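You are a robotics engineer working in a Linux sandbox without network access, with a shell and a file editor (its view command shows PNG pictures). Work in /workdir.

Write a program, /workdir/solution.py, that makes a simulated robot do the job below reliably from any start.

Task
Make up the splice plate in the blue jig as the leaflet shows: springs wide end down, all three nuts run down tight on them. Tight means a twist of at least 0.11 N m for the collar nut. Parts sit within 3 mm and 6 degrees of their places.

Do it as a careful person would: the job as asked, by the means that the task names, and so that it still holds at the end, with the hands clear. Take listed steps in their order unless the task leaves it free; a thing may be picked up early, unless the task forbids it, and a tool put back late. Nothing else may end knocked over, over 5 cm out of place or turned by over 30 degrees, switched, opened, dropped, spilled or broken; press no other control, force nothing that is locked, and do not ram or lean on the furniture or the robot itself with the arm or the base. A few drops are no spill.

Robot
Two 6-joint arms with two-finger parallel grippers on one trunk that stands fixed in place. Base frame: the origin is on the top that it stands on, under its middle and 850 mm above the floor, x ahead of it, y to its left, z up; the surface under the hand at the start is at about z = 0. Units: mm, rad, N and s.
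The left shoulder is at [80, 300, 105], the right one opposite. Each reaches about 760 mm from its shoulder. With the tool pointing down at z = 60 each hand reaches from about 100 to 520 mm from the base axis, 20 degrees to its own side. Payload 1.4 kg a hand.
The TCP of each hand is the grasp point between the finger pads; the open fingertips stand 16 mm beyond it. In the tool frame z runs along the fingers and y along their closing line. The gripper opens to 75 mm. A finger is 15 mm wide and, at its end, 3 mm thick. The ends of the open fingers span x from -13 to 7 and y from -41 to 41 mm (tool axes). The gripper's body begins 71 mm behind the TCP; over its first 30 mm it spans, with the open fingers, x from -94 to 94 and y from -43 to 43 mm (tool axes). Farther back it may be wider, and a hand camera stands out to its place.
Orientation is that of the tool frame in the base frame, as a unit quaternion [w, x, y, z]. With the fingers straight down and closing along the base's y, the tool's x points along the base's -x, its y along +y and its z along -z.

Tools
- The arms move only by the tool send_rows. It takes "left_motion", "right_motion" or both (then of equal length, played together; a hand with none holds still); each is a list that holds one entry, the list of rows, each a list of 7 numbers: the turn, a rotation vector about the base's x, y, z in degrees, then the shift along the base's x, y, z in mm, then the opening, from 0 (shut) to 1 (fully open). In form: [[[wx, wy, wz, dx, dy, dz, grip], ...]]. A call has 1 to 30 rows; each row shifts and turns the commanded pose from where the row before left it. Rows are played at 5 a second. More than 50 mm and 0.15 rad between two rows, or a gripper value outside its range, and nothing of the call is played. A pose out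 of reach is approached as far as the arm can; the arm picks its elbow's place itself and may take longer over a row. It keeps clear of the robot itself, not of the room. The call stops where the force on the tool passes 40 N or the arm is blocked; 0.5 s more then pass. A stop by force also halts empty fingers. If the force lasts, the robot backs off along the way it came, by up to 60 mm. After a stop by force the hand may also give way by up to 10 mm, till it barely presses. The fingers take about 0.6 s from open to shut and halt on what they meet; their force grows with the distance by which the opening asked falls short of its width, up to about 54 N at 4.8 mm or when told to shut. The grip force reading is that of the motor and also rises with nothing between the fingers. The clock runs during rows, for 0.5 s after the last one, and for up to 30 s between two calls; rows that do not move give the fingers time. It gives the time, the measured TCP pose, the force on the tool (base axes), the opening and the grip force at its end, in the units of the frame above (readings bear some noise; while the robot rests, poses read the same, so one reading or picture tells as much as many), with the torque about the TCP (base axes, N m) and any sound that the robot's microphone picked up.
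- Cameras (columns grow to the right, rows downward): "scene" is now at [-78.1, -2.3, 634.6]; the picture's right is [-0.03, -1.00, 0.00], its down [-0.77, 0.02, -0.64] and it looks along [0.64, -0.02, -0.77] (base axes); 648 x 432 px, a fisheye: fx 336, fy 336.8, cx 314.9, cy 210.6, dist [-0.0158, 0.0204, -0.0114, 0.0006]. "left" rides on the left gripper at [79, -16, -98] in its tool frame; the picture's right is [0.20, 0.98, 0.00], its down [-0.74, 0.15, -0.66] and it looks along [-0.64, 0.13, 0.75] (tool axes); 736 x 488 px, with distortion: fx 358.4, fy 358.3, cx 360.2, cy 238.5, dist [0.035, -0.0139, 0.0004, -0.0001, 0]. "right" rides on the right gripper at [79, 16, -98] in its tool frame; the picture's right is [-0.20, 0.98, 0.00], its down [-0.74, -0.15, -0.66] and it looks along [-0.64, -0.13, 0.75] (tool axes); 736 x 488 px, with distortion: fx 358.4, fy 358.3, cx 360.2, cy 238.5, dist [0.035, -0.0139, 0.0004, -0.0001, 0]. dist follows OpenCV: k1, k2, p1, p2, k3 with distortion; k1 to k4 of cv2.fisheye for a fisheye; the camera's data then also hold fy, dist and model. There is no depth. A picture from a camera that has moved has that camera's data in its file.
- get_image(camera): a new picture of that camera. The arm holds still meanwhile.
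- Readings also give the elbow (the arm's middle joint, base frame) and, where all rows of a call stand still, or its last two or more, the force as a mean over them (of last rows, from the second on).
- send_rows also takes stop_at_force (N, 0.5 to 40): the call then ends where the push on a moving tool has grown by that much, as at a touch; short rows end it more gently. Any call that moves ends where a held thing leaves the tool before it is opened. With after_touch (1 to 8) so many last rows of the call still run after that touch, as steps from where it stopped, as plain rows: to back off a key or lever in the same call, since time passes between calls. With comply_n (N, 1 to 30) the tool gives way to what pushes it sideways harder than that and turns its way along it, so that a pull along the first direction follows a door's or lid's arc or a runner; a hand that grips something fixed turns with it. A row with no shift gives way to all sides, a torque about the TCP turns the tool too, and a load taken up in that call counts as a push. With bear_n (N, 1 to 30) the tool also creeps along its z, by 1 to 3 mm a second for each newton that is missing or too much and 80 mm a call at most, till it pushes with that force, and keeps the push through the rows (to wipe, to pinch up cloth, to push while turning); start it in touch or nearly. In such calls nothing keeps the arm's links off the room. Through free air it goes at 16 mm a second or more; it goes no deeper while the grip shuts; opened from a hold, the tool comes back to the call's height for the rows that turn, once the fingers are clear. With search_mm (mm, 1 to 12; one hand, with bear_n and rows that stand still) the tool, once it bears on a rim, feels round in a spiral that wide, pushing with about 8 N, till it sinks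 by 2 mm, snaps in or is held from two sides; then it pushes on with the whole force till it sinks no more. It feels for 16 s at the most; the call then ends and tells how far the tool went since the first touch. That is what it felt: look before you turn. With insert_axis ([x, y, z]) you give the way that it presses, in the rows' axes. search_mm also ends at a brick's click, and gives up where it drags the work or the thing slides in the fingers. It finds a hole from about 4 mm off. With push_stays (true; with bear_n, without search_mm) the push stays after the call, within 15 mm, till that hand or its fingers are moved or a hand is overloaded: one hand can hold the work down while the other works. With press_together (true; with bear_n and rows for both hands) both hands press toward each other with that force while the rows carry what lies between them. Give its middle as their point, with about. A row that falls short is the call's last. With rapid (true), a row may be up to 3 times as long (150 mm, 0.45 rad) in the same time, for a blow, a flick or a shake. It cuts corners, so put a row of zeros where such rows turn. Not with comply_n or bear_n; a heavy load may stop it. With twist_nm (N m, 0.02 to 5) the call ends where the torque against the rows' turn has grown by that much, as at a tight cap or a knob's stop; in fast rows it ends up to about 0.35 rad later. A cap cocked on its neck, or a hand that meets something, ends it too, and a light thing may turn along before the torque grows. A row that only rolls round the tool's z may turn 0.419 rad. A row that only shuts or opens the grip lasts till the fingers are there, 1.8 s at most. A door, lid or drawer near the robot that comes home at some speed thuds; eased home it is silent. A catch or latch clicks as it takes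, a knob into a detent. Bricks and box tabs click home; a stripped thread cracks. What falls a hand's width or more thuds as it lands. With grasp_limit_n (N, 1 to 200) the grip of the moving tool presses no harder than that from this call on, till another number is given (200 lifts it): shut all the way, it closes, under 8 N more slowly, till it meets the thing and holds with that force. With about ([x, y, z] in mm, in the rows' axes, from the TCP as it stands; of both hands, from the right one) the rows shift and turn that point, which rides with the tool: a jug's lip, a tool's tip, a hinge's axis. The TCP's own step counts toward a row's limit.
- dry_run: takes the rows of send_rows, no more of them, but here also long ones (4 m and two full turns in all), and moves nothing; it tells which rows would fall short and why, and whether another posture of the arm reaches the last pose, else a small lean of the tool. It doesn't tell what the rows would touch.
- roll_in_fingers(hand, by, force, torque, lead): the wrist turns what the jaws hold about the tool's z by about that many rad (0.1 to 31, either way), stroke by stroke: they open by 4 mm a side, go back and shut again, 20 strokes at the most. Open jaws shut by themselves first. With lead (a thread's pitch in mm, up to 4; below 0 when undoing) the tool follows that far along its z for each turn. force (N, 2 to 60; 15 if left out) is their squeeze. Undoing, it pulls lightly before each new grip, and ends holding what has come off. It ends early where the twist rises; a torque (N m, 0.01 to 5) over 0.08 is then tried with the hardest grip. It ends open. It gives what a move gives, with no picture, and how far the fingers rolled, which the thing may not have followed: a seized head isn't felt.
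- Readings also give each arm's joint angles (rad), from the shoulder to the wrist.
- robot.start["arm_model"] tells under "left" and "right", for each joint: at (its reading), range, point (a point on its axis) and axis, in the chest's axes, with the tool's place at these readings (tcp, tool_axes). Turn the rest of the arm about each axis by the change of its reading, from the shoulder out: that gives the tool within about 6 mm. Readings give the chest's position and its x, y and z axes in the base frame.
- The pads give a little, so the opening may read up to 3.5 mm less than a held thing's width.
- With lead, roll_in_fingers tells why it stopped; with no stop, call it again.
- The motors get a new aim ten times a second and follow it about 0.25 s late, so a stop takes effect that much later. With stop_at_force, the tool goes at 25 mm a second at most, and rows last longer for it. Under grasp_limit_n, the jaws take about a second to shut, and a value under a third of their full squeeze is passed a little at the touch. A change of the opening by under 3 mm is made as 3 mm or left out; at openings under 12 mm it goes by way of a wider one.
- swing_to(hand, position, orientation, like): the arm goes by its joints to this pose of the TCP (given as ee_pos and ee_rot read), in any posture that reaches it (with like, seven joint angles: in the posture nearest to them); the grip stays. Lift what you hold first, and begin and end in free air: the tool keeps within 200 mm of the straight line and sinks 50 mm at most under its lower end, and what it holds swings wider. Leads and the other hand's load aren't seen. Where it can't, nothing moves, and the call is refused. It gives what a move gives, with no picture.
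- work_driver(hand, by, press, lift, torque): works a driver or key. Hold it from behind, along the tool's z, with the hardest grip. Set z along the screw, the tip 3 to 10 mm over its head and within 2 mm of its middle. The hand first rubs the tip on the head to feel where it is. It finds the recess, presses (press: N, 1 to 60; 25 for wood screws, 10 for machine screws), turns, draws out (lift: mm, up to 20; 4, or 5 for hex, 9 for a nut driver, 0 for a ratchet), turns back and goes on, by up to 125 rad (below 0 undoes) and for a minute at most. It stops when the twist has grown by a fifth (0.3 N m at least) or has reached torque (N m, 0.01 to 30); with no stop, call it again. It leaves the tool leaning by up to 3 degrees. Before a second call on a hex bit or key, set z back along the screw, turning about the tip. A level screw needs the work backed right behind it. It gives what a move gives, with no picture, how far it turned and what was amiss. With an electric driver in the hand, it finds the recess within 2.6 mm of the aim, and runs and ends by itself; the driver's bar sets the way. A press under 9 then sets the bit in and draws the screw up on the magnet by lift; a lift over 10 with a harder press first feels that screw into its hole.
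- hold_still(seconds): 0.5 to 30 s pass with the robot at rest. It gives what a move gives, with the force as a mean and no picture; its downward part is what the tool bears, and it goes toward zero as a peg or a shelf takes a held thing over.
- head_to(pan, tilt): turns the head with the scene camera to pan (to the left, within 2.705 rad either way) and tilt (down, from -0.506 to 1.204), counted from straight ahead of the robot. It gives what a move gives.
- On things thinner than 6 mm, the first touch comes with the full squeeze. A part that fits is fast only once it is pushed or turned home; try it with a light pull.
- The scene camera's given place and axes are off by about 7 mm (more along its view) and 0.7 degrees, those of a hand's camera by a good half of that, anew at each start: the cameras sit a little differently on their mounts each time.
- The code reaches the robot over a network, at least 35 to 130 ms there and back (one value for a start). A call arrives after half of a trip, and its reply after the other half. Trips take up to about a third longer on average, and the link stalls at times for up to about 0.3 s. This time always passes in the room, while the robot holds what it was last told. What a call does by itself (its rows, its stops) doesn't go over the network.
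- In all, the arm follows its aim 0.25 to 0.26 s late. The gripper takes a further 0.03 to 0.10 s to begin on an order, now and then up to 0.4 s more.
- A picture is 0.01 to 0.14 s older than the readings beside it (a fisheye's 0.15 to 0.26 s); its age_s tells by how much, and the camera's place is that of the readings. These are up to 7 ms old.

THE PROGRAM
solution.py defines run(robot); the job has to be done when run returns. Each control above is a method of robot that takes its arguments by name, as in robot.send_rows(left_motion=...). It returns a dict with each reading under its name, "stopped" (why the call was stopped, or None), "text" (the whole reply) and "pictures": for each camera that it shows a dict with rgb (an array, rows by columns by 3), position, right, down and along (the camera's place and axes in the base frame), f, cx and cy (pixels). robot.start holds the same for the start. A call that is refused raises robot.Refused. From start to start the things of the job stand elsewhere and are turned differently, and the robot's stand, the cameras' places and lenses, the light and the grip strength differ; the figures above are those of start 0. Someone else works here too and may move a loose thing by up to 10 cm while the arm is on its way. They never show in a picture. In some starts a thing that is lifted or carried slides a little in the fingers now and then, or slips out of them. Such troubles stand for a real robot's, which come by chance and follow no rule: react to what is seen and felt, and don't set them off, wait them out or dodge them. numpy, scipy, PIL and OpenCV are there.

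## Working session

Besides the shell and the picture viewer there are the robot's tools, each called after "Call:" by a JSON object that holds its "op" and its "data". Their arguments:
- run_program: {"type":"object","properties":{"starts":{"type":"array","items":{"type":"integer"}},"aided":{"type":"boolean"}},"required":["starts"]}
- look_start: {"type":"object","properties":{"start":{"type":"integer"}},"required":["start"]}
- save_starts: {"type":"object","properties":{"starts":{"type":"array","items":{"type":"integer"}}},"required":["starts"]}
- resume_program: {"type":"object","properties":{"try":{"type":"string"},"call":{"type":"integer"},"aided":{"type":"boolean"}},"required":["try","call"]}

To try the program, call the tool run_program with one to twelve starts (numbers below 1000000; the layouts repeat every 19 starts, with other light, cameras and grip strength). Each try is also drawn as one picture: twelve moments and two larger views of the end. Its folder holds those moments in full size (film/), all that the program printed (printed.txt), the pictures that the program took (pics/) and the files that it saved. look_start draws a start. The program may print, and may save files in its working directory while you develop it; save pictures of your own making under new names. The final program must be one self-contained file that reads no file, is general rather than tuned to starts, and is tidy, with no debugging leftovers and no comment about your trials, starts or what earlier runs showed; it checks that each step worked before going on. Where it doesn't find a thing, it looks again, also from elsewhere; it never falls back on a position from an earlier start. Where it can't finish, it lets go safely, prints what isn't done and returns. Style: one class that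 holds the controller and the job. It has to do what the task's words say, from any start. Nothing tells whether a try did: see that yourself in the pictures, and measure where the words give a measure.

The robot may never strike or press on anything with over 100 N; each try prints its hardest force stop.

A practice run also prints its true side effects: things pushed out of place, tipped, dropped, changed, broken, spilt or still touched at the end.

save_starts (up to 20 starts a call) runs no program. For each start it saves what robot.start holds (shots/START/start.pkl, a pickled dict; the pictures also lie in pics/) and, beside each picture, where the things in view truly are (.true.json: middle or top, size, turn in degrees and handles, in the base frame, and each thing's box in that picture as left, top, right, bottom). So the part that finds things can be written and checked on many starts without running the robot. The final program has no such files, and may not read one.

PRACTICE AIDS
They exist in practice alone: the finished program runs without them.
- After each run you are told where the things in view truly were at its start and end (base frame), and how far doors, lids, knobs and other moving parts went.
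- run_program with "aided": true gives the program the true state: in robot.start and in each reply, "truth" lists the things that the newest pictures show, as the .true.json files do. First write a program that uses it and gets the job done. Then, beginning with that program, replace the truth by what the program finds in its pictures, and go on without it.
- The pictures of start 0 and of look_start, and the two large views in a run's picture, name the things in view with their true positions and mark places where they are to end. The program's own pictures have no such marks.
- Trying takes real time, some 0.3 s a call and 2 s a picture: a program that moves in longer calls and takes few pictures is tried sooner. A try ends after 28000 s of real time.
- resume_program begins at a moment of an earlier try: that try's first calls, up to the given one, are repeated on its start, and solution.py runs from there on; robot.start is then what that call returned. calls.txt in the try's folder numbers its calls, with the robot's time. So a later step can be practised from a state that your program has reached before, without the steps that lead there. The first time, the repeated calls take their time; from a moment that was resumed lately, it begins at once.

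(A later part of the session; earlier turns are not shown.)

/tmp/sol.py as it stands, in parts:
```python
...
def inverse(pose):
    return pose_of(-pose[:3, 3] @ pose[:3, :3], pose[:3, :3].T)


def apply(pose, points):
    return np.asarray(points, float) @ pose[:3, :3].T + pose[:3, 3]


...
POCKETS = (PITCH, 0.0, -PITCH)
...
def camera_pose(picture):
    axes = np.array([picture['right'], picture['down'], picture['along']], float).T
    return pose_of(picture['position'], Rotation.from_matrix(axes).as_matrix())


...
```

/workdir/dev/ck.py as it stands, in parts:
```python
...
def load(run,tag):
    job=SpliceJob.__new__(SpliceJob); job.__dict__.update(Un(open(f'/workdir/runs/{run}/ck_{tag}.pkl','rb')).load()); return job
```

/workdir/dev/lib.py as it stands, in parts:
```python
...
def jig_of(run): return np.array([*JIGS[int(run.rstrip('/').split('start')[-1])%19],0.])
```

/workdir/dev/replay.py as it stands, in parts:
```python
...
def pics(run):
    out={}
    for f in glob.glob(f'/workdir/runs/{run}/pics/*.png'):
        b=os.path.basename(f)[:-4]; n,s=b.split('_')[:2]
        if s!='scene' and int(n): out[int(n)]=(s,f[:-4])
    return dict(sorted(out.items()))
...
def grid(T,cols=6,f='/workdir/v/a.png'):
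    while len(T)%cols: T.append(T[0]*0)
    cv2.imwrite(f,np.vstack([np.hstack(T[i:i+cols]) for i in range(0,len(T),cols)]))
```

Call:
{"op": "run_program", "data": {"starts": [256,257,258,259,260,261,262,263,264,265,266,267], "aided": false}}

```text
start 256: the program ran to its end; ended at 1381 s after 915 calls; force stops 0; side effects: none; picture: runs/025_start256/film.png
truly, at the start (base frame, mm): splice plate middle [280.0, 443.0, 27.0], turned -90.0 degrees; bare bolt middle [207.0, 361.0, 38.0], turned -55.0 degrees; dished washer middle [280.0, -105.0, 23.0], turned -90.0 degrees; cone spring middle [350.0, -105.0, 23.0], turned -90.0 degrees; bare bolt middle [446.0, 557.0, 38.0], turned -95.0 degrees; dished washer middle [280.0, -170.0, 23.0], turned -90.0 degrees; cone spring middle [357.0, -192.0, 23.0], turned 168.0 degrees; bare bolt middle [213.0, 176.0, 38.0], turned 153.0 degrees; dished washer middle [280.0, -235.0, 23.0], turned -90.0 degrees; cone spring middle [370.0, -242.0, 23.0], turned -7.0 degrees; collar nut middle [186.0, -69.0, 19.0], turned 134.0 degrees; collar nut middle [420.0, -170.0, 19.0], turned -90.0 degrees; collar nut middle [511.0, -256.0, 19.0], turned -64.0 degrees; bolt jig middle [280.0, 150.0, 24.0], turned -90.0 degrees; green kit board middle [375.0, 150.0, 12.0], turned -90.0 degrees; leaflet middle [473.0, 150.0, 145.0], turned -90.0 degrees
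truly, at the end (base frame, mm): splice plate middle [280.0, 149.0, 40.0], turned 90.0 degrees; bare bolt middle [280.0, 149.0, 52.0], turned -92.0 degrees; dished washer middle [281.0, 250.0, 44.0], turned 60.0 degrees; cone spring middle [281.0, 249.0, 57.0], turned -53.0 degrees; dished washer middle [278.0, 151.0, 44.0], turned 30.0 degrees; cone spring middle [281.0, 150.0, 57.0], turned 130.0 degrees; bare bolt middle [280.0, 49.0, 52.0], turned -92.0 degrees; dished washer middle [280.0, 49.0, 44.0], turned 0.0 degrees; cone spring middle [281.0, 50.0, 57.0], turned -67.0 degrees; collar nut middle [280.0, 249.0, 74.0], turned -139.0 degrees; collar nut middle [280.0, 149.0, 74.0], turned 103.0 degrees; collar nut middle [280.0, 49.0, 74.0], turned -88.0 degrees; ring spanner middle [246.0, -503.0, 4.0], turned -78.0 degrees; marker pen middle [330.0, -490.0, 9.0], turned -65.0 degrees; short bracket middle [470.0, -530.0, 6.0], turned -20.0 degrees; bolt jig middle [280.0, 150.0, 24.0], turned -90.0 degrees
truly, parts that move: flange nut turns from 0 (shut) to 3703 (open) degrees: 0 at the start, 0 to 0 on the way, 0 at the end; sprung washer slides from 0 (shut) to 18 (open) mm: -0 at the start, -0 to -0 on the way, -0 at the end
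The splice plate is made up and its three nuts are tight.

start 257: the program ran to its end; ended at 1508 s after 1071 calls; force stops 0; side effects: none; picture: runs/025_start257/film.png
truly, at the start (base frame, mm): splice plate middle [280.0, 393.0, 27.0], turned -90.0 degrees; bare bolt middle [340.0, 404.0, 38.0], turned 55.0 degrees; dished washer middle [280.0, -155.0, 23.0], turned -90.0 degrees; cone spring middle [479.0, -153.0, 23.0], turned -169.0 degrees; bare bolt middle [474.0, 405.0, 38.0], turned -57.0 degrees; dished washer middle [280.0, -220.0, 23.0], turned -90.0 degrees; cone spring middle [362.0, -235.0, 23.0], turned -15.0 degrees; dished washer middle [280.0, -285.0, 23.0], turned -90.0 degrees; cone spring middle [334.0, -301.0, 23.0], turned 73.0 degrees; collar nut middle [499.0, -207.0, 19.0], turned 162.0 degrees; collar nut middle [332.0, -118.0, 19.0], turned -47.0 degrees; collar nut middle [418.0, -338.0, 7.0], turned -109.0 degrees; bolt jig middle [280.0, 100.0, 24.0], turned -90.0 degrees; green kit board middle [375.0, 100.0, 12.0], turned -90.0 degrees; leaflet middle [473.0, 100.0, 145.0], turned -90.0 degrees; short bracket middle [470.0, -580.0, 6.0], turned -20.0 degrees
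truly, at the end (base frame, mm): splice plate middle [279.0, 100.0, 40.0], turned 90.0 degrees; bare bolt middle [280.0, -1.0, 52.0], turned 88.0 degrees; dished washer middle [278.0, 200.0, 44.0], turned -94.0 degrees; bare bolt middle [280.0, 99.0, 52.0], turned -92.0 degrees; dished washer middle [279.0, 101.0, 44.0], turned -166.0 degrees; cone spring middle [279.0, 100.0, 57.0], turned 86.0 degrees; dished washer middle [280.0, -2.0, 44.0], turned -1.0 degrees; cone spring middle [280.0, 0.0, 57.0], turned 146.0 degrees; collar nut middle [280.0, 99.0, 74.0], turned -83.0 degrees; collar nut middle [280.0, 199.0, 74.0], turned -24.0 degrees; collar nut middle [280.0, -1.0, 74.0], turned -22.0 degrees; ring spanner middle [246.0, -553.0, 4.0], turned -78.0 degrees; marker pen middle [330.0, -540.0, 9.0], turned -65.0 degrees; short bracket middle [470.0, -580.0, 6.0], turned -20.0 degrees; bolt jig middle [280.0, 100.0, 24.0], turned -90.0 degrees; rail offcut middle [338.0, -765.0, 50.0], turned -180.0 degrees
truly, parts that move: sprung washer slides from 0 (shut) to 18 (open) mm: -0 at the start, -0 to 8 on the way, -0 at the end; flange nut turns from 0 (shut) to 3703 (open) degrees: 0 at the start, 0 to 0 on the way, -0 at the end; flange nut turns from 0 (shut) to 2051 (open) degrees: 0 at the start, 0 to 0 on the way, 0 at the end
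The splice plate is made up and its three nuts are tight.

start 258: the program ran to its end; ended at 2063 s after 1375 calls; force stops 0; side effects: none; picture: runs/025_start258/film.png
truly, at the start (base frame, mm): splice plate middle [280.0, 443.0, 27.0], turned -90.0 degrees; bare bolt middle [211.0, 371.0, 38.0], turned -57.0 degrees; dished washer middle [280.0, -105.0, 23.0], turned -90.0 degrees; cone spring middle [350.0, -105.0, 23.0], turned -90.0 degrees; dished washer middle [280.0, -170.0, 23.0], turned -90.0 degrees; cone spring middle [350.0, -170.0, 23.0], turned -90.0 degrees; bare bolt middle [444.0, 628.0, 6.0], turned -3.0 degrees; dished washer middle [280.0, -235.0, 23.0], turned -90.0 degrees; cone spring middle [353.0, -254.0, 23.0], turned -25.0 degrees; collar nut middle [348.0, -51.0, 19.0], turned -71.0 degrees; collar nut middle [430.0, -169.0, 19.0], turned -113.0 degrees; collar nut middle [403.0, -310.0, 7.0], turned -155.0 degrees; bolt jig middle [280.0, 150.0, 24.0], turned -90.0 degrees; green kit board middle [375.0, 150.0, 12.0], turned -90.0 degrees; leaflet middle [473.0, 150.0, 145.0], turned -90.0 degrees; marker pen middle [330.0, -490.0, 9.0], turned -65.0 degrees
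truly, at the end (base frame, mm): splice plate middle [280.0, 150.0, 40.0], turned 90.0 degrees; bare bolt middle [280.0, 49.0, 52.0], turned -92.0 degrees; dished washer middle [281.0, 251.0, 44.0], turned 53.0 degrees; cone spring middle [280.0, 249.0, 57.0], turned -38.0 degrees; bare bolt middle [280.0, 149.0, 52.0], turned -92.0 degrees; dished washer middle [281.0, 149.0, 44.0], turned -44.0 degrees; cone spring middle [280.0, 149.0, 57.0], turned -7.0 degrees; bare bolt middle [280.0, 249.0, 52.0], turned 88.0 degrees; dished washer middle [282.0, 50.0, 44.0], turned -46.0 degrees; cone spring middle [280.0, 50.0, 57.0], turned -94.0 degrees; collar nut middle [280.0, 249.0, 74.0], turned 145.0 degrees; collar nut middle [280.0, 149.0, 74.0], turned 34.0 degrees; collar nut middle [280.0, 49.0, 74.0], turned 93.0 degrees; ring spanner middle [246.0, -503.0, 4.0], turned -78.0 degrees; marker pen middle [330.0, -490.0, 9.0], turned -65.0 degrees; short bracket middle [470.0, -530.0, 6.0], turned -20.0 degrees
truly, parts that move: flange nut turns from 0 (shut) to 3703 (open) degrees: -0 at the start, -0 to -0 on the way, 0 at the end; flange nut turns from 0 (shut) to 1438 (open) degrees: 0 at the start, 0 to 0 on the way, 0 at the end; sprung washer slides from 0 (shut) to 18 (open) mm: -0 at the start, -0 to -0 on the way, -0 at the end
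The splice plate is made up and its three nuts are tight.

start 259: the program ran to its end; ended at 1785 s after 1130 calls; force stops 0; side effects: none; picture: runs/025_start259/film.png
truly, at the start (base frame, mm): splice plate middle [230.0, 393.0, 27.0], turned -90.0 degrees; bare bolt middle [362.0, 465.0, 38.0], turned -90.0 degrees; dished washer middle [230.0, -155.0, 23.0], turned -90.0 degrees; cone spring middle [285.0, -178.0, 23.0], turned -77.0 degrees; bare bolt middle [402.0, 367.0, 38.0], turned -138.0 degrees; dished washer middle [230.0, -220.0, 23.0], turned -90.0 degrees; cone spring middle [447.0, -228.0, 23.0], turned 41.0 degrees; bare bolt middle [290.0, 472.0, 38.0], turned 84.0 degrees; dished washer middle [230.0, -285.0, 23.0], turned -90.0 degrees; cone spring middle [301.0, -314.0, 23.0], turned 141.0 degrees; collar nut middle [370.0, -155.0, 19.0], turned -90.0 degrees; collar nut middle [435.0, -307.0, 19.0], turned -33.0 degrees; collar nut middle [353.0, -300.0, 19.0], turned 155.0 degrees; leaflet middle [424.0, 100.0, 145.0], turned -90.0 degrees; green kit board middle [325.0, 100.0, 12.0], turned -90.0 degrees; bolt jig middle [230.0, 100.0, 24.0], turned -90.0 degrees
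truly, at the end (base frame, mm): splice plate middle [230.0, 100.0, 40.0], turned 90.0 degrees; bare bolt middle [230.0, 100.0, 52.0], turned -92.0 degrees; dished washer middle [229.0, 200.0, 44.0], turned 44.0 degrees; cone spring middle [230.0, 200.0, 57.0], turned -72.0 degrees; bare bolt middle [230.0, -1.0, 52.0], turned 88.0 degrees; dished washer middle [229.0, 98.0, 44.0], turned 61.0 degrees; cone spring middle [229.0, 100.0, 57.0], turned -20.0 degrees; bare bolt middle [230.0, 199.0, 52.0], turned 89.0 degrees; dished washer middle [230.0, -2.0, 44.0], turned -44.0 degrees; cone spring middle [231.0, 0.0, 57.0], turned -172.0 degrees; collar nut middle [230.0, 199.0, 74.0], turned 36.0 degrees; collar nut middle [230.0, -1.0, 74.0], turned -24.0 degrees; collar nut middle [230.0, 100.0, 74.0], turned -83.0 degrees; ring spanner middle [196.0, -553.0, 4.0], turned -78.0 degrees; marker pen middle [280.0, -540.0, 9.0], turned -65.0 degrees; short bracket middle [420.0, -580.0, 6.0], turned -20.0 degrees
truly, parts that move: flange nut turns from 0 (shut) to 3703 (open) degrees: -0 at the start, -0 to -0 on the way, 0 at the end; sprung washer slides from 0 (shut) to 18 (open) mm: -0 at the start, -0 to 8 on the way, -0 at the end; flange nut turns from 0 (shut) to 3703 (open) degrees: -0 at the start, -0 to -0 on the way, -0 at the end; flange nut turns from 0 (shut) to 3703 (open) degrees: -0 at the start, -0 to -0 on the way, -0 at the end; flange nut turns from 0 (shut) to 3703 (open) degrees: 0 at the start, 0 to 0 on the way, 0 at the end
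The splice plate is made up and its three nuts are tight.

start 260: the program ran to its end; ended at 1618 s after 1097 calls; force stops 0; side effects: none; picture: runs/025_start260/film.png
truly, at the start (base frame, mm): splice plate middle [230.0, 293.0, 27.0], turned -90.0 degrees; bare bolt middle [392.0, 466.0, 6.0], turned 5.0 degrees; dished washer middle [230.0, -255.0, 23.0], turned -90.0 degrees; cone spring middle [300.0, -255.0, 23.0], turned -90.0 degrees; dished washer middle [230.0, -320.0, 23.0], turned -90.0 degrees; cone spring middle [300.0, -320.0, 23.0], turned -90.0 degrees; bare bolt middle [442.0, 279.0, 38.0], turned -12.0 degrees; cone spring middle [300.0, -385.0, 23.0], turned -90.0 degrees; collar nut middle [347.0, -243.0, 19.0], turned -172.0 degrees; collar nut middle [407.0, -320.0, 19.0], turned -113.0 degrees; collar nut middle [384.0, -411.0, 19.0], turned -147.0 degrees; flange nut middle [597.0, 252.0, 129.0], turned to 0.0 degrees (shut 0.0, open 2051.0); sprung washer middle [597.0, 252.0, 111.0], slid to 8.0 (shut 0.0, open 18.0); hammer bolt middle [597.0, 252.0, 115.0], turned -89.0 degrees; slotted rail middle [595.0, 392.0, 50.0], turned -89.0 degrees; slotted rail middle [600.0, -191.0, 50.0], turned -90.0 degrees
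truly, at the end (base frame, mm): splice plate middle [230.0, 0.0, 40.0], turned 90.0 degrees; bare bolt middle [230.0, 100.0, 52.0], turned 88.0 degrees; dished washer middle [231.0, 101.0, 44.0], turned -59.0 degrees; cone spring middle [230.0, 100.0, 57.0], turned -65.0 degrees; bare bolt middle [230.0, 0.0, 52.0], turned 88.0 degrees; dished washer middle [229.0, 0.0, 44.0], turned -46.0 degrees; cone spring middle [230.0, 1.0, 57.0], turned -35.0 degrees; bare bolt middle [230.0, -100.0, 52.0], turned -92.0 degrees; dished washer middle [229.0, -100.0, 44.0], turned -16.0 degrees; cone spring middle [229.0, -101.0, 57.0], turned -15.0 degrees; collar nut middle [230.0, 100.0, 74.0], turned 93.0 degrees; collar nut middle [230.0, 0.0, 74.0], turned -84.0 degrees; collar nut middle [230.0, -100.0, 74.0], turned -81.0 degrees; hammer bolt middle [282.0, 601.0, 35.0], turned 4.0 degrees; marker pen middle [280.0, -640.0, 9.0], turned -65.0 degrees; ring spanner middle [196.0, -653.0, 4.0], turned -78.0 degrees
truly, parts that move: flange nut turns from 0 (shut) to 2051 (open) degrees: 0 at the start, 0 to 0 on the way, 0 at the end; sprung washer slides from 0 (shut) to 18 (open) mm: 8 at the start, -0 to 8 on the way, -0 at the end; flange nut turns from 0 (shut) to 3703 (open) degrees: 0 at the start, 0 to 0 on the way, 0 at the end; flange nut turns from 0 (shut) to 3703 (open) degrees: 0 at the start, 0 to 0 on the way, 0 at the end; flange nut turns from 0 (shut) to 3703 (open) degrees: 0 at the start, 0 to 0 on the way, 0 at the end; flange nut turns from 0 (shut) to 3703 (open) degrees: -0 at the start, -0 to -0 on the way, -0 at the end; flange nut turns from 0 (shut) to 3703 (open) degrees: -0 at the start, -0 to -0 on the way, -0 at the end
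The splice plate is made up and its three nuts are tight.

start 261: the program ran to its end; ended at 1374 s after 968 calls; force stops 0; side effects: none; picture: runs/025_start261/film.png
truly, at the start (base frame, mm): splice plate middle [230.0, 493.0, 27.0], turned -90.0 degrees; bare bolt middle [449.0, 489.0, 38.0], turned -40.0 degrees; dished washer middle [230.0, -55.0, 23.0], turned -90.0 degrees; cone spring middle [300.0, -55.0, 23.0], turned -90.0 degrees; bare bolt middle [146.0, 482.0, 38.0], turned 18.0 degrees; dished washer middle [230.0, -120.0, 23.0], turned -90.0 degrees; cone spring middle [300.0, -120.0, 23.0], turned -90.0 degrees; bare bolt middle [158.0, 318.0, 38.0], turned -27.0 degrees; dished washer middle [230.0, -185.0, 23.0], turned -90.0 degrees; cone spring middle [300.0, -185.0, 23.0], turned -90.0 degrees; collar nut middle [200.0, 26.0, 19.0], turned 115.0 degrees; collar nut middle [370.0, -120.0, 19.0], turned -90.0 degrees; collar nut middle [449.0, -224.0, 19.0], turned -19.0 degrees; leaflet middle [423.0, 200.0, 145.0], turned -90.0 degrees; green kit board middle [325.0, 200.0, 12.0], turned -90.0 degrees; bolt jig middle [230.0, 200.0, 24.0], turned -90.0 degrees
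truly, at the end (base frame, mm): splice plate middle [229.0, 199.0, 40.0], turned 90.0 degrees; dished washer middle [229.0, 300.0, 44.0], turned -60.0 degrees; cone spring middle [230.0, 300.0, 57.0], turned 8.0 degrees; bare bolt middle [230.0, 199.0, 52.0], turned -92.0 degrees; dished washer middle [229.0, 200.0, 44.0], turned -143.0 degrees; cone spring middle [230.0, 200.0, 57.0], turned -176.0 degrees; bare bolt middle [230.0, 99.0, 52.0], turned 88.0 degrees; dished washer middle [227.0, 99.0, 44.0], turned 61.0 degrees; cone spring middle [229.0, 101.0, 57.0], turned -23.0 degrees; collar nut middle [230.0, 299.0, 74.0], turned 151.0 degrees; collar nut middle [230.0, 199.0, 74.0], turned -23.0 degrees; collar nut middle [230.0, 99.0, 74.0], turned -25.0 degrees; ring spanner middle [196.0, -453.0, 4.0], turned -78.0 degrees; marker pen middle [280.0, -440.0, 9.0], turned -65.0 degrees; bolt jig middle [230.0, 200.0, 24.0], turned -90.0 degrees; flange nut middle [288.0, -665.0, 126.0], turned to 0.0 degrees (shut 0.0, open 1438.0)
truly, parts that move: flange nut turns from 0 (shut) to 1438 (open) degrees: 0 at the start, 0 to 0 on the way, 0 at the end; flange nut turns from 0 (shut) to 3703 (open) degrees: 0 at the start, 0 to 0 on the way, 0 at the end; flange nut turns from 0 (shut) to 2051 (open) degrees: 0 at the start, 0 to 0 on the way, 0 at the end; sprung washer slides from 0 (shut) to 18 (open) mm: 8 at the start, 8 to 8 on the way, 8 at the end
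The splice plate is made up and its three nuts are tight.

start 262: the program ran to its end; ended at 2083 s after 1250 calls; force stops 0; side effects: none; picture: runs/025_start262/film.png
truly, at the start (base frame, mm): splice plate middle [230.0, 343.0, 27.0], turned -90.0 degrees; bare bolt middle [166.0, 218.0, 38.0], turned 67.0 degrees; dished washer middle [230.0, -205.0, 23.0], turned -90.0 degrees; cone spring middle [300.0, -205.0, 23.0], turned -90.0 degrees; dished washer middle [230.0, -270.0, 23.0], turned -90.0 degrees; cone spring middle [291.0, -297.0, 23.0], turned -117.0 degrees; bare bolt middle [441.0, 324.0, 38.0], turned -5.0 degrees; dished washer middle [230.0, -335.0, 23.0], turned -90.0 degrees; cone spring middle [439.0, -334.0, 23.0], turned 84.0 degrees; collar nut middle [179.0, -116.0, 19.0], turned 59.0 degrees; collar nut middle [391.0, -319.0, 19.0], turned -122.0 degrees; slotted rail middle [600.0, -141.0, 50.0], turned -90.0 degrees; leaflet middle [423.0, 50.0, 145.0], turned -90.0 degrees; green kit board middle [325.0, 50.0, 12.0], turned -90.0 degrees; bolt jig middle [230.0, 50.0, 24.0], turned -90.0 degrees; slotted rail middle [595.0, 442.0, 50.0], turned -89.0 degrees
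truly, at the end (base frame, mm): splice plate middle [230.0, 50.0, 40.0], turned 90.0 degrees; bare bolt middle [230.0, 50.0, 52.0], turned 88.0 degrees; dished washer middle [231.0, 151.0, 44.0], turned -167.0 degrees; cone spring middle [231.0, 149.0, 57.0], turned -38.0 degrees; dished washer middle [231.0, 51.0, 44.0], turned -96.0 degrees; cone spring middle [231.0, 51.0, 57.0], turned -119.0 degrees; dished washer middle [230.0, -50.0, 44.0], turned -60.0 degrees; collar nut middle [230.0, 150.0, 74.0], turned 96.0 degrees; collar nut middle [230.0, -50.0, 74.0], turned -25.0 degrees; collar nut middle [230.0, 50.0, 74.0], turned 157.0 degrees; ring spanner middle [196.0, -603.0, 4.0], turned -78.0 degrees; marker pen middle [280.0, -590.0, 9.0], turned -65.0 degrees; hammer bolt middle [193.0, 668.0, 23.0], turned 92.0 degrees; sprung washer middle [186.0, 668.0, 15.0], slid to -0.0 (shut 0.0, open 18.0); short bracket middle [420.0, -630.0, 6.0], turned -20.0 degrees; bolt jig middle [230.0, 50.0, 24.0], turned -90.0 degrees
truly, parts that move: flange nut turns from 0 (shut) to 3703 (open) degrees: -0 at the start, -0 to -0 on the way, -0 at the end; flange nut turns from 0 (shut) to 3703 (open) degrees: -0 at the start, -0 to -0 on the way, -0 at the end; sprung washer slides from 0 (shut) to 18 (open) mm: -0 at the start, -0 to 8 on the way, -0 at the end; flange nut turns from 0 (shut) to 3703 (open) degrees: 0 at the start, 0 to 0 on the way, 0 at the end; flange nut turns from 0 (shut) to 3703 (open) degrees: 0 at the start, 0 to 0 on the way, 0 at the end; flange nut turns from 0 (shut) to 3703 (open) degrees: 0 at the start, 0 to 0 on the way, 0 at the end; flange nut turns from 0 (shut) to 2051 (open) degrees: 0 at the start, 0 to 0 on the way, 0 at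 the end
The splice plate is made up and its three nuts are tight.

start 263: the program ran to its end; ended at 1634 s after 1090 calls; force stops 0; side effects: none; picture: runs/025_start263/film.png
truly, at the start (base frame, mm): splice plate middle [280.0, 443.0, 27.0], turned -90.0 degrees; bare bolt middle [445.0, 401.0, 38.0], turned -2.0 degrees; dished washer middle [280.0, -105.0, 23.0], turned -90.0 degrees; cone spring middle [373.0, -99.0, 23.0], turned 87.0 degrees; bare bolt middle [222.0, 448.0, 38.0], turned -94.0 degrees; dished washer middle [280.0, -170.0, 23.0], turned -90.0 degrees; cone spring middle [350.0, -170.0, 23.0], turned -90.0 degrees; bare bolt middle [450.0, 499.0, 38.0], turned -50.0 degrees; dished washer middle [280.0, -235.0, 23.0], turned -90.0 degrees; cone spring middle [380.0, -289.0, 17.0], turned 177.0 degrees; collar nut middle [347.0, 114.0, 19.0], turned 155.0 degrees; collar nut middle [340.0, -222.0, 19.0], turned -20.0 degrees; collar nut middle [493.0, -284.0, 13.0], turned -150.0 degrees; bolt jig middle [280.0, 150.0, 24.0], turned -90.0 degrees; green kit board middle [375.0, 150.0, 12.0], turned -90.0 degrees; leaflet middle [473.0, 150.0, 145.0], turned -90.0 degrees
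truly, at the end (base frame, mm): splice plate middle [280.0, 150.0, 40.0], turned 90.0 degrees; bare bolt middle [280.0, 49.0, 52.0], turned -92.0 degrees; dished washer middle [281.0, 249.0, 44.0], turned 61.0 degrees; cone spring middle [280.0, 249.0, 57.0], turned -66.0 degrees; bare bolt middle [280.0, 149.0, 52.0], turned -92.0 degrees; dished washer middle [280.0, 149.0, 44.0], turned 0.0 degrees; cone spring middle [279.0, 150.0, 57.0], turned -58.0 degrees; bare bolt middle [280.0, 249.0, 52.0], turned -92.0 degrees; dished washer middle [280.0, 50.0, 44.0], turned -15.0 degrees; cone spring middle [280.0, 50.0, 57.0], turned -117.0 degrees; collar nut middle [280.0, 249.0, 74.0], turned -143.0 degrees; collar nut middle [280.0, 149.0, 74.0], turned 35.0 degrees; collar nut middle [280.0, 49.0, 74.0], turned 92.0 degrees; ring spanner middle [246.0, -503.0, 4.0], turned -78.0 degrees; marker pen middle [330.0, -490.0, 9.0], turned -65.0 degrees; bolt jig middle [280.0, 150.0, 24.0], turned -90.0 degrees
truly, parts that move: flange nut turns from 0 (shut) to 3703 (open) degrees: 0 at the start, 0 to 0 on the way, 0 at the end; sprung washer slides from 0 (shut) to 18 (open) mm: 8 at the start, 8 to 8 on the way, 8 at the end; flange nut turns from 0 (shut) to 3703 (open) degrees: 0 at the start, 0 to 0 on the way, 0 at the end; flange nut turns from 0 (shut) to 3703 (open) degrees: -0 at the start, -0 to -0 on the way, -0 at the end
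The splice plate is made up and its three nuts are tight.

start 264: the program ran to its end; ended at 1702 s after 1143 calls; force stops 0; side effects: none; picture: runs/025_start264/film.png
truly, at the start (base frame, mm): splice plate middle [280.0, 393.0, 27.0], turned -90.0 degrees; bare bolt middle [181.0, 334.0, 38.0], turned 102.0 degrees; dished washer middle [280.0, -155.0, 23.0], turned -90.0 degrees; cone spring middle [214.0, -96.0, 23.0], turned 134.0 degrees; dished washer middle [280.0, -220.0, 23.0], turned -90.0 degrees; cone spring middle [349.0, -238.0, 23.0], turned -86.0 degrees; bare bolt middle [453.0, 512.0, 38.0], turned 128.0 degrees; dished washer middle [280.0, -285.0, 23.0], turned -90.0 degrees; cone spring middle [350.0, -285.0, 23.0], turned -90.0 degrees; collar nut middle [342.0, -93.0, 19.0], turned -166.0 degrees; collar nut middle [452.0, -218.0, 19.0], turned 23.0 degrees; collar nut middle [394.0, -314.0, 19.0], turned -101.0 degrees; bolt jig middle [280.0, 100.0, 24.0], turned -90.0 degrees; green kit board middle [375.0, 100.0, 12.0], turned -90.0 degrees; leaflet middle [473.0, 100.0, 145.0], turned -90.0 degrees; marker pen middle [330.0, -540.0, 9.0], turned -65.0 degrees
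truly, at the end (base frame, mm): splice plate middle [280.0, 101.0, 40.0], turned 90.0 degrees; bare bolt middle [280.0, 0.0, 52.0], turned 88.0 degrees; dished washer middle [280.0, -2.0, 44.0], turned 162.0 degrees; dished washer middle [280.0, 100.0, 44.0], turned 44.0 degrees; cone spring middle [279.0, 1.0, 57.0], turned -1.0 degrees; collar nut middle [280.0, 200.0, 74.0], turned -143.0 degrees; collar nut middle [280.0, 100.0, 74.0], turned 157.0 degrees; collar nut middle [280.0, 0.0, 74.0], turned -38.0 degrees; ring spanner middle [246.0, -553.0, 4.0], turned -78.0 degrees; marker pen middle [330.0, -540.0, 9.0], turned -65.0 degrees; short bracket middle [470.0, -580.0, 6.0], turned -20.0 degrees; bolt jig middle [280.0, 100.0, 24.0], turned -90.0 degrees; green kit board middle [375.0, 100.0, 12.0], turned -90.0 degrees; rail offcut middle [338.0, -765.0, 50.0], turned -180.0 degrees; leaflet middle [473.0, 100.0, 145.0], turned -90.0 degrees
truly, parts that move: flange nut turns from 0 (shut) to 3703 (open) degrees: -0 at the start, -0 to -0 on the way, -0 at the end; flange nut turns from 0 (shut) to 3703 (open) degrees: -0 at the start, -0 to -0 on the way, -0 at the end; flange nut turns from 0 (shut) to 3703 (open) degrees: 0 at the start, 0 to 0 on the way, -0 at the end; sprung washer slides from 0 (shut) to 18 (open) mm: -0 at the start, -0 to -0 on the way, -0 at the end; flange nut turns from 0 (shut) to 3703 (open) degrees: 0 at the start, 0 to 0 on the way, 0 at the end; flange nut turns from 0 (shut) to 3703 (open) degrees: 0 at the start, 0 to 0 on the way, 0 at the end
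The splice plate is made up and its three nuts are tight.

start 265: the program ran to its end; ended at 1506 s after 1063 calls; force stops 0; side effects: none; picture: runs/025_start265/film.png
truly, at the start (base frame, mm): splice plate middle [280.0, 493.0, 27.0], turned -90.0 degrees; bare bolt middle [424.0, 435.0, 38.0], turned 177.0 degrees; dished washer middle [280.0, -55.0, 23.0], turned -90.0 degrees; cone spring middle [363.0, -52.0, 23.0], turned -149.0 degrees; dished washer middle [280.0, -120.0, 23.0], turned -90.0 degrees; cone spring middle [353.0, -111.0, 23.0], turned 28.0 degrees; bare bolt middle [346.0, 159.0, 38.0], turned 46.0 degrees; dished washer middle [280.0, -185.0, 23.0], turned -90.0 degrees; cone spring middle [354.0, -238.0, 17.0], turned 97.0 degrees; collar nut middle [314.0, 27.0, 19.0], turned 127.0 degrees; collar nut middle [407.0, -131.0, 19.0], turned -73.0 degrees; collar nut middle [499.0, -260.0, 7.0], turned 86.0 degrees; bolt jig middle [280.0, 200.0, 24.0], turned -90.0 degrees; green kit board middle [375.0, 200.0, 12.0], turned -90.0 degrees; leaflet middle [473.0, 200.0, 145.0], turned -90.0 degrees; marker pen middle [330.0, -440.0, 9.0], turned -65.0 degrees
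truly, at the end (base frame, mm): splice plate middle [280.0, 199.0, 40.0], turned 90.0 degrees; dished washer middle [280.0, 300.0, 44.0], turned -120.0 degrees; bare bolt middle [280.0, 199.0, 52.0], turned -92.0 degrees; dished washer middle [280.0, 200.0, 44.0], turned 45.0 degrees; cone spring middle [281.0, 200.0, 57.0], turned 160.0 degrees; bare bolt middle [280.0, 99.0, 52.0], turned 88.0 degrees; dished washer middle [279.0, 99.0, 44.0], turned -136.0 degrees; cone spring middle [280.0, 98.0, 57.0], turned 63.0 degrees; collar nut middle [280.0, 299.0, 74.0], turned -146.0 degrees; collar nut middle [280.0, 199.0, 74.0], turned 96.0 degrees; collar nut middle [280.0, 99.0, 74.0], turned -145.0 degrees; ring spanner middle [246.0, -453.0, 4.0], turned -78.0 degrees; marker pen middle [330.0, -440.0, 9.0], turned -65.0 degrees; bolt jig middle [280.0, 200.0, 24.0], turned -90.0 degrees; short bracket middle [470.0, -480.0, 6.0], turned -20.0 degrees; rail offcut middle [338.0, -665.0, 50.0], turned -180.0 degrees
truly, parts that move: flange nut turns from 0 (shut) to 1438 (open) degrees: 0 at the start, 0 to 0 on the way, 0 at the end; flange nut turns from 0 (shut) to 3703 (open) degrees: 0 at the start, 0 to 0 on the way, 0 at the end
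The splice plate is made up and its three nuts are tight.

start 266: the program ran to its end; ended at 1424 s after 953 calls; force stops 0; side effects: none; picture: runs/025_start266/film.png
truly, at the start (base frame, mm): splice plate middle [280.0, 393.0, 27.0], turned -90.0 degrees; bare bolt middle [224.0, 330.0, 38.0], turned 135.0 degrees; dished washer middle [280.0, -155.0, 23.0], turned -90.0 degrees; cone spring middle [344.0, -168.0, 23.0], turned -151.0 degrees; dished washer middle [280.0, -220.0, 23.0], turned -90.0 degrees; cone spring middle [369.0, -224.0, 23.0], turned 128.0 degrees; bare bolt middle [210.0, 212.0, 38.0], turned 118.0 degrees; dished washer middle [280.0, -285.0, 23.0], turned -90.0 degrees; cone spring middle [350.0, -285.0, 23.0], turned -90.0 degrees; collar nut middle [315.0, -95.0, 19.0], turned 154.0 degrees; collar nut middle [420.0, -220.0, 19.0], turned -90.0 degrees; collar nut middle [232.0, -313.0, 19.0], turned 175.0 degrees; bolt jig middle [280.0, 100.0, 24.0], turned -90.0 degrees; green kit board middle [375.0, 100.0, 12.0], turned -90.0 degrees; leaflet middle [473.0, 100.0, 145.0], turned -90.0 degrees; short bracket middle [470.0, -580.0, 6.0], turned -20.0 degrees
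truly, at the end (base frame, mm): splice plate middle [279.0, 100.0, 40.0], turned 90.0 degrees; bare bolt middle [280.0, 100.0, 52.0], turned 88.0 degrees; dished washer middle [280.0, 200.0, 44.0], turned 60.0 degrees; cone spring middle [282.0, 201.0, 57.0], turned -97.0 degrees; bare bolt middle [280.0, 200.0, 52.0], turned 88.0 degrees; dished washer middle [279.0, 102.0, 44.0], turned -135.0 degrees; cone spring middle [282.0, 100.0, 57.0], turned 36.0 degrees; bare bolt middle [280.0, 0.0, 52.0], turned 88.0 degrees; dished washer middle [280.0, 0.0, 44.0], turned -1.0 degrees; cone spring middle [281.0, 0.0, 57.0], turned -16.0 degrees; collar nut middle [280.0, 200.0, 74.0], turned -160.0 degrees; collar nut middle [280.0, 100.0, 74.0], turned 36.0 degrees; collar nut middle [280.0, 0.0, 74.0], turned -143.0 degrees; ring spanner middle [246.0, -553.0, 4.0], turned -78.0 degrees; marker pen middle [330.0, -540.0, 9.0], turned -65.0 degrees; short bracket middle [470.0, -580.0, 6.0], turned -20.0 degrees
truly, parts that move: flange nut turns from 0 (shut) to 3703 (open) degrees: -0 at the start, -0 to -0 on the way, -0 at the end; sprung washer slides from 0 (shut) to 18 (open) mm: -0 at the start, -0 to -0 on the way, -0 at the end
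The splice plate is made up and its three nuts are tight.

start 267: the program ran to its end; ended at 1969 s after 1327 calls; force stops 0; side effects: none; picture: runs/025_start267/film.png
truly, at the start (base frame, mm): splice plate middle [280.0, 393.0, 27.0], turned -90.0 degrees; bare bolt middle [468.0, 552.0, 6.0], turned -67.0 degrees; dished washer middle [280.0, -155.0, 23.0], turned -90.0 degrees; cone spring middle [181.0, -119.0, 23.0], turned -15.0 degrees; bare bolt middle [457.0, 360.0, 38.0], turned 21.0 degrees; dished washer middle [280.0, -220.0, 23.0], turned -90.0 degrees; cone spring middle [471.0, -175.0, 23.0], turned -115.0 degrees; bare bolt middle [351.0, 60.0, 38.0], turned -85.0 degrees; dished washer middle [280.0, -285.0, 23.0], turned -90.0 degrees; cone spring middle [395.0, -339.0, 17.0], turned 67.0 degrees; collar nut middle [303.0, -100.0, 19.0], turned 51.0 degrees; collar nut middle [490.0, -252.0, 19.0], turned 103.0 degrees; collar nut middle [473.0, -341.0, 7.0], turned 61.0 degrees; bolt jig middle [280.0, 100.0, 24.0], turned -90.0 degrees; green kit board middle [375.0, 100.0, 12.0], turned -90.0 degrees; leaflet middle [473.0, 100.0, 145.0], turned -90.0 degrees
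truly, at the end (base frame, mm): splice plate middle [280.0, 100.0, 40.0], turned 90.0 degrees; dished washer middle [281.0, 198.0, 44.0], turned -91.0 degrees; bare bolt middle [280.0, 99.0, 52.0], turned 88.0 degrees; dished washer middle [280.0, 100.0, 44.0], turned -120.0 degrees; cone spring middle [280.0, 99.0, 57.0], turned -150.0 degrees; bare bolt middle [280.0, 0.0, 52.0], turned -92.0 degrees; dished washer middle [280.0, -1.0, 44.0], turned 0.0 degrees; cone spring middle [280.0, -1.0, 57.0], turned 23.0 degrees; collar nut middle [280.0, 200.0, 74.0], turned -85.0 degrees; collar nut middle [280.0, 99.0, 74.0], turned 95.0 degrees; collar nut middle [280.0, 0.0, 74.0], turned -159.0 degrees; ring spanner middle [246.0, -553.0, 4.0], turned -78.0 degrees; marker pen middle [330.0, -540.0, 9.0], turned -65.0 degrees; short bracket middle [470.0, -580.0, 6.0], turned -20.0 degrees; bolt jig middle [280.0, 100.0, 24.0], turned -90.0 degrees; flange nut middle [338.0, -765.0, 126.0], turned to 0.0 degrees (shut 0.0, open 1438.0)
truly, parts that move: flange nut turns from 0 (shut) to 3703 (open) degrees: 0 at the start, 0 to 0 on the way, -0 at the end; sprung washer slides from 0 (shut) to 18 (open) mm: -0 at the start, -0 to 8 on the way, -0 at the end; flange nut turns from 0 (shut) to 3703 (open) degrees: -0 at the start, -0 to -0 on the way, -0 at the end; flange nut turns from 0 (shut) to 3703 (open) degrees: 0 at the start, 0 to 0 on the way, 0 at the end; flange nut turns from 0 (shut) to 2051 (open) degrees: 0 at the start, 0 to 0 on the way, 0 at the end; flange nut turns from 0 (shut) to 1438 (open) degrees: 0 at the start, 0 to 0 on the way, 0 at the end
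The splice plate is made up and its three nuts are tight.
```

```bash
cd /workdir; ls runs/025_start261 runs/025_start261/film; ls /tmp/rec2_* | wc -l; pgrep -f rec2.py | wc -l; python - <<'E'
import cv2,glob
for f in sorted(glob.glob('/workdir/runs/025_start261/film/*')): 
    im=cv2.imread(f); print(f, None if im is None else im.shape)
print(cv2.imread('/workdir/runs/025_start261/film.png').shape)
E
```

```text
runs/025_start261:
calls.txt
film
film.png
pics
printed.txt
solution.py

runs/025_start261/film:
00_0s.png
01_41s.png
02_119s.png
03_180s.png
04_255s.png
05_328s.png
06_455s.png
07_563s.png
08_780s.png
09_1075s.png
10_1194s.png
11_1374s.png
74
0
/workdir/runs/025_start261/film/00_0s.png (400, 640, 3)
/workdir/runs/025_start261/film/01_41s.png (400, 640, 3)
/workdir/runs/025_start261/film/02_119s.png (400, 640, 3)
/workdir/runs/025_start261/film/03_180s.png (400, 640, 3)
/workdir/runs/025_start261/film/04_255s.png (400, 640, 3)
/workdir/runs/025_start261/film/05_328s.png (400, 640, 3)
/workdir/runs/025_start261/film/06_455s.png (400, 640, 3)
/workdir/runs/025_start261/film/07_563s.png (400, 640, 3)
/workdir/runs/025_start261/film/08_780s.png (400, 640, 3)
/workdir/runs/025_start261/film/09_1075s.png (400, 640, 3)
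/workdir/runs/025_start261/film/10_1194s.png (400, 640, 3)
/workdir/runs/025_start261/film/11_1374s.png (400, 640, 3)
(1000, 1280, 3)
```

View /workdir/runs/025_start261/film.png

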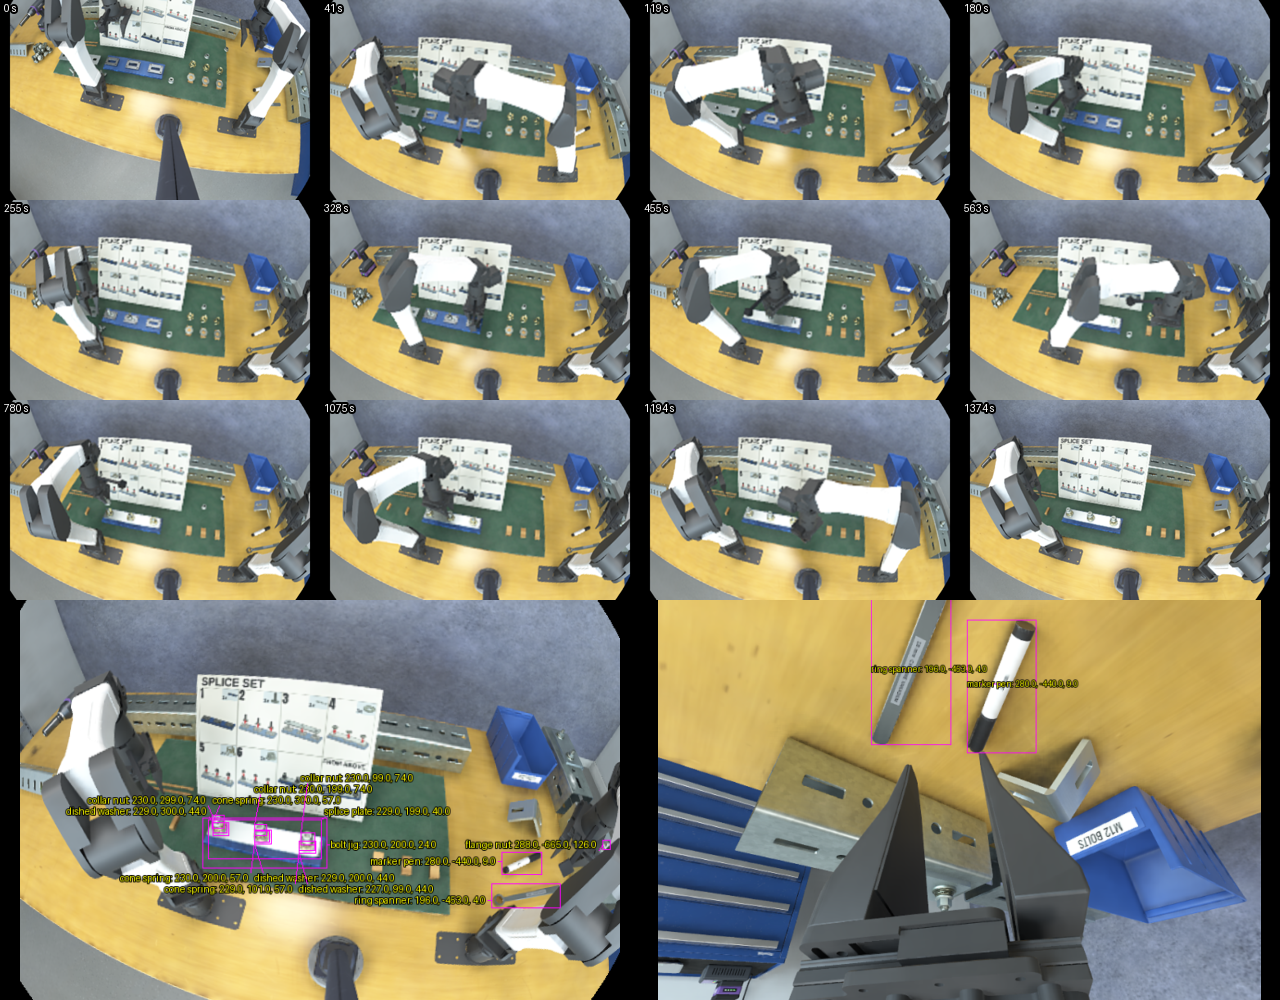

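```bash
cd /workdir/dev; export OMP_NUM_THREADS=1 OPENBLAS_NUM_THREADS=1; cat > endview.py <<'E'
# endview.py run.. : last close picture of each stack (cropped by the pictures' own camera data)
from replay import *
T=[]
for run in sys.argv[1:]:
    P=pics(run); J=jig_of(run)
    for place in POCKETS:
        pt=J+[0,place,58]
        for n in sorted(P,reverse=True):
            d=json.load(open(P[n][1]+'.json')); cam=camera_pose(d); loc=apply(inverse(cam),pt)
            if np.linalg.norm(loc)<150 and loc[2]>0 and abs(loc[0]/loc[2])<.3:
                im=cv2.imread(P[n][1]+'.png'); c=np.array([d['cx'],d['cy']])+d['f']*loc[:2]/loc[2]
                if not 100<c[1]<400: continue
                o=cv2.getRectSubPix(im,(200,200),(float(c[0]),float(c[1]))); o=cv2.rotate(o,cv2.ROTATE_180); o=cv2.resize(o,(160,160),interpolation=cv2.INTER_AREA)
                cv2.putText(o,f'{run[-3:]} {place:.0f} #{n}',(2,12),0,.42,(0,255,255),1); T.append(o); break
grid(T,9)
E
python endview.py $(cd ../runs; ls -d 025*); for r in ../runs/025*; do echo $r $(grep -c "twist" $r/calls.txt) ; done; tail -12 ../runs/025_start261/calls.txt | cut -c1-200
```

```text
../runs/025_start256 0
../runs/025_start257 0
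../runs/025_start258 0
../runs/025_start259 0
../runs/025_start260 0
../runs/025_start261 0
../runs/025_start262 0
../runs/025_start263 0
../runs/025_start264 0
../runs/025_start265 0
../runs/025_start266 0
../runs/025_start267 0
957 1358.0 s send_rows
958 1360.3 s send_rows
959 1360.3 s get_image
960 1361.4 s send_rows
961 1362.4 s send_rows
962 1363.3 s send_rows
963 1365.0 s send_rows
964 1366.3 s send_rows
965 1367.7 s send_rows
966 1369.2 s send_rows
967 1370.5 s send_rows
968 1373.7 s send_rows
```

View /workdir/v/a.png

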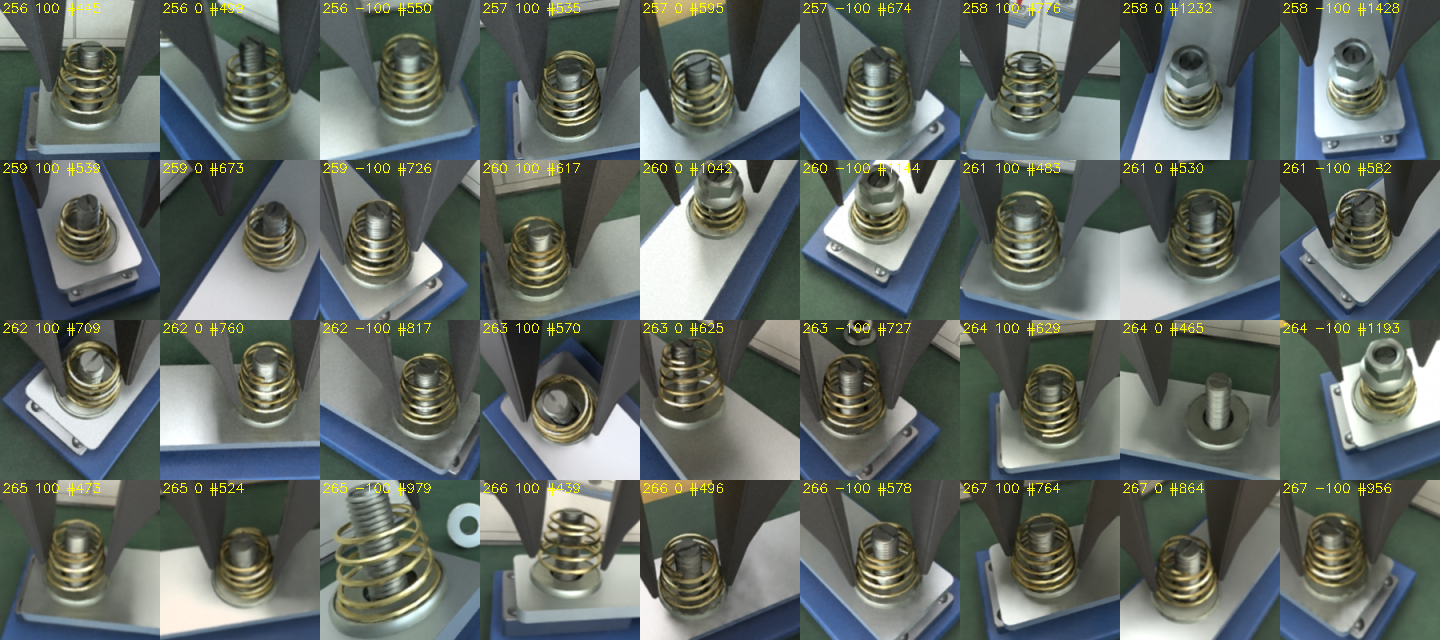

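```bash
cd /workdir/dev; export OMP_NUM_THREADS=1 OPENBLAS_NUM_THREADS=1; sed -i 's/np.linalg.norm(loc)<150 and loc\[2\]>0 and abs(loc\[0\]\/loc\[2\])<.3/np.linalg.norm(loc)<172 and loc[2]>0 and abs(loc[0]\/loc[2])<.2 and -.3<loc[1]\/loc[2]<.1/' endview.py; python endview.py $(cd ../runs; ls -d 025*)
```

```text
(no output)
```

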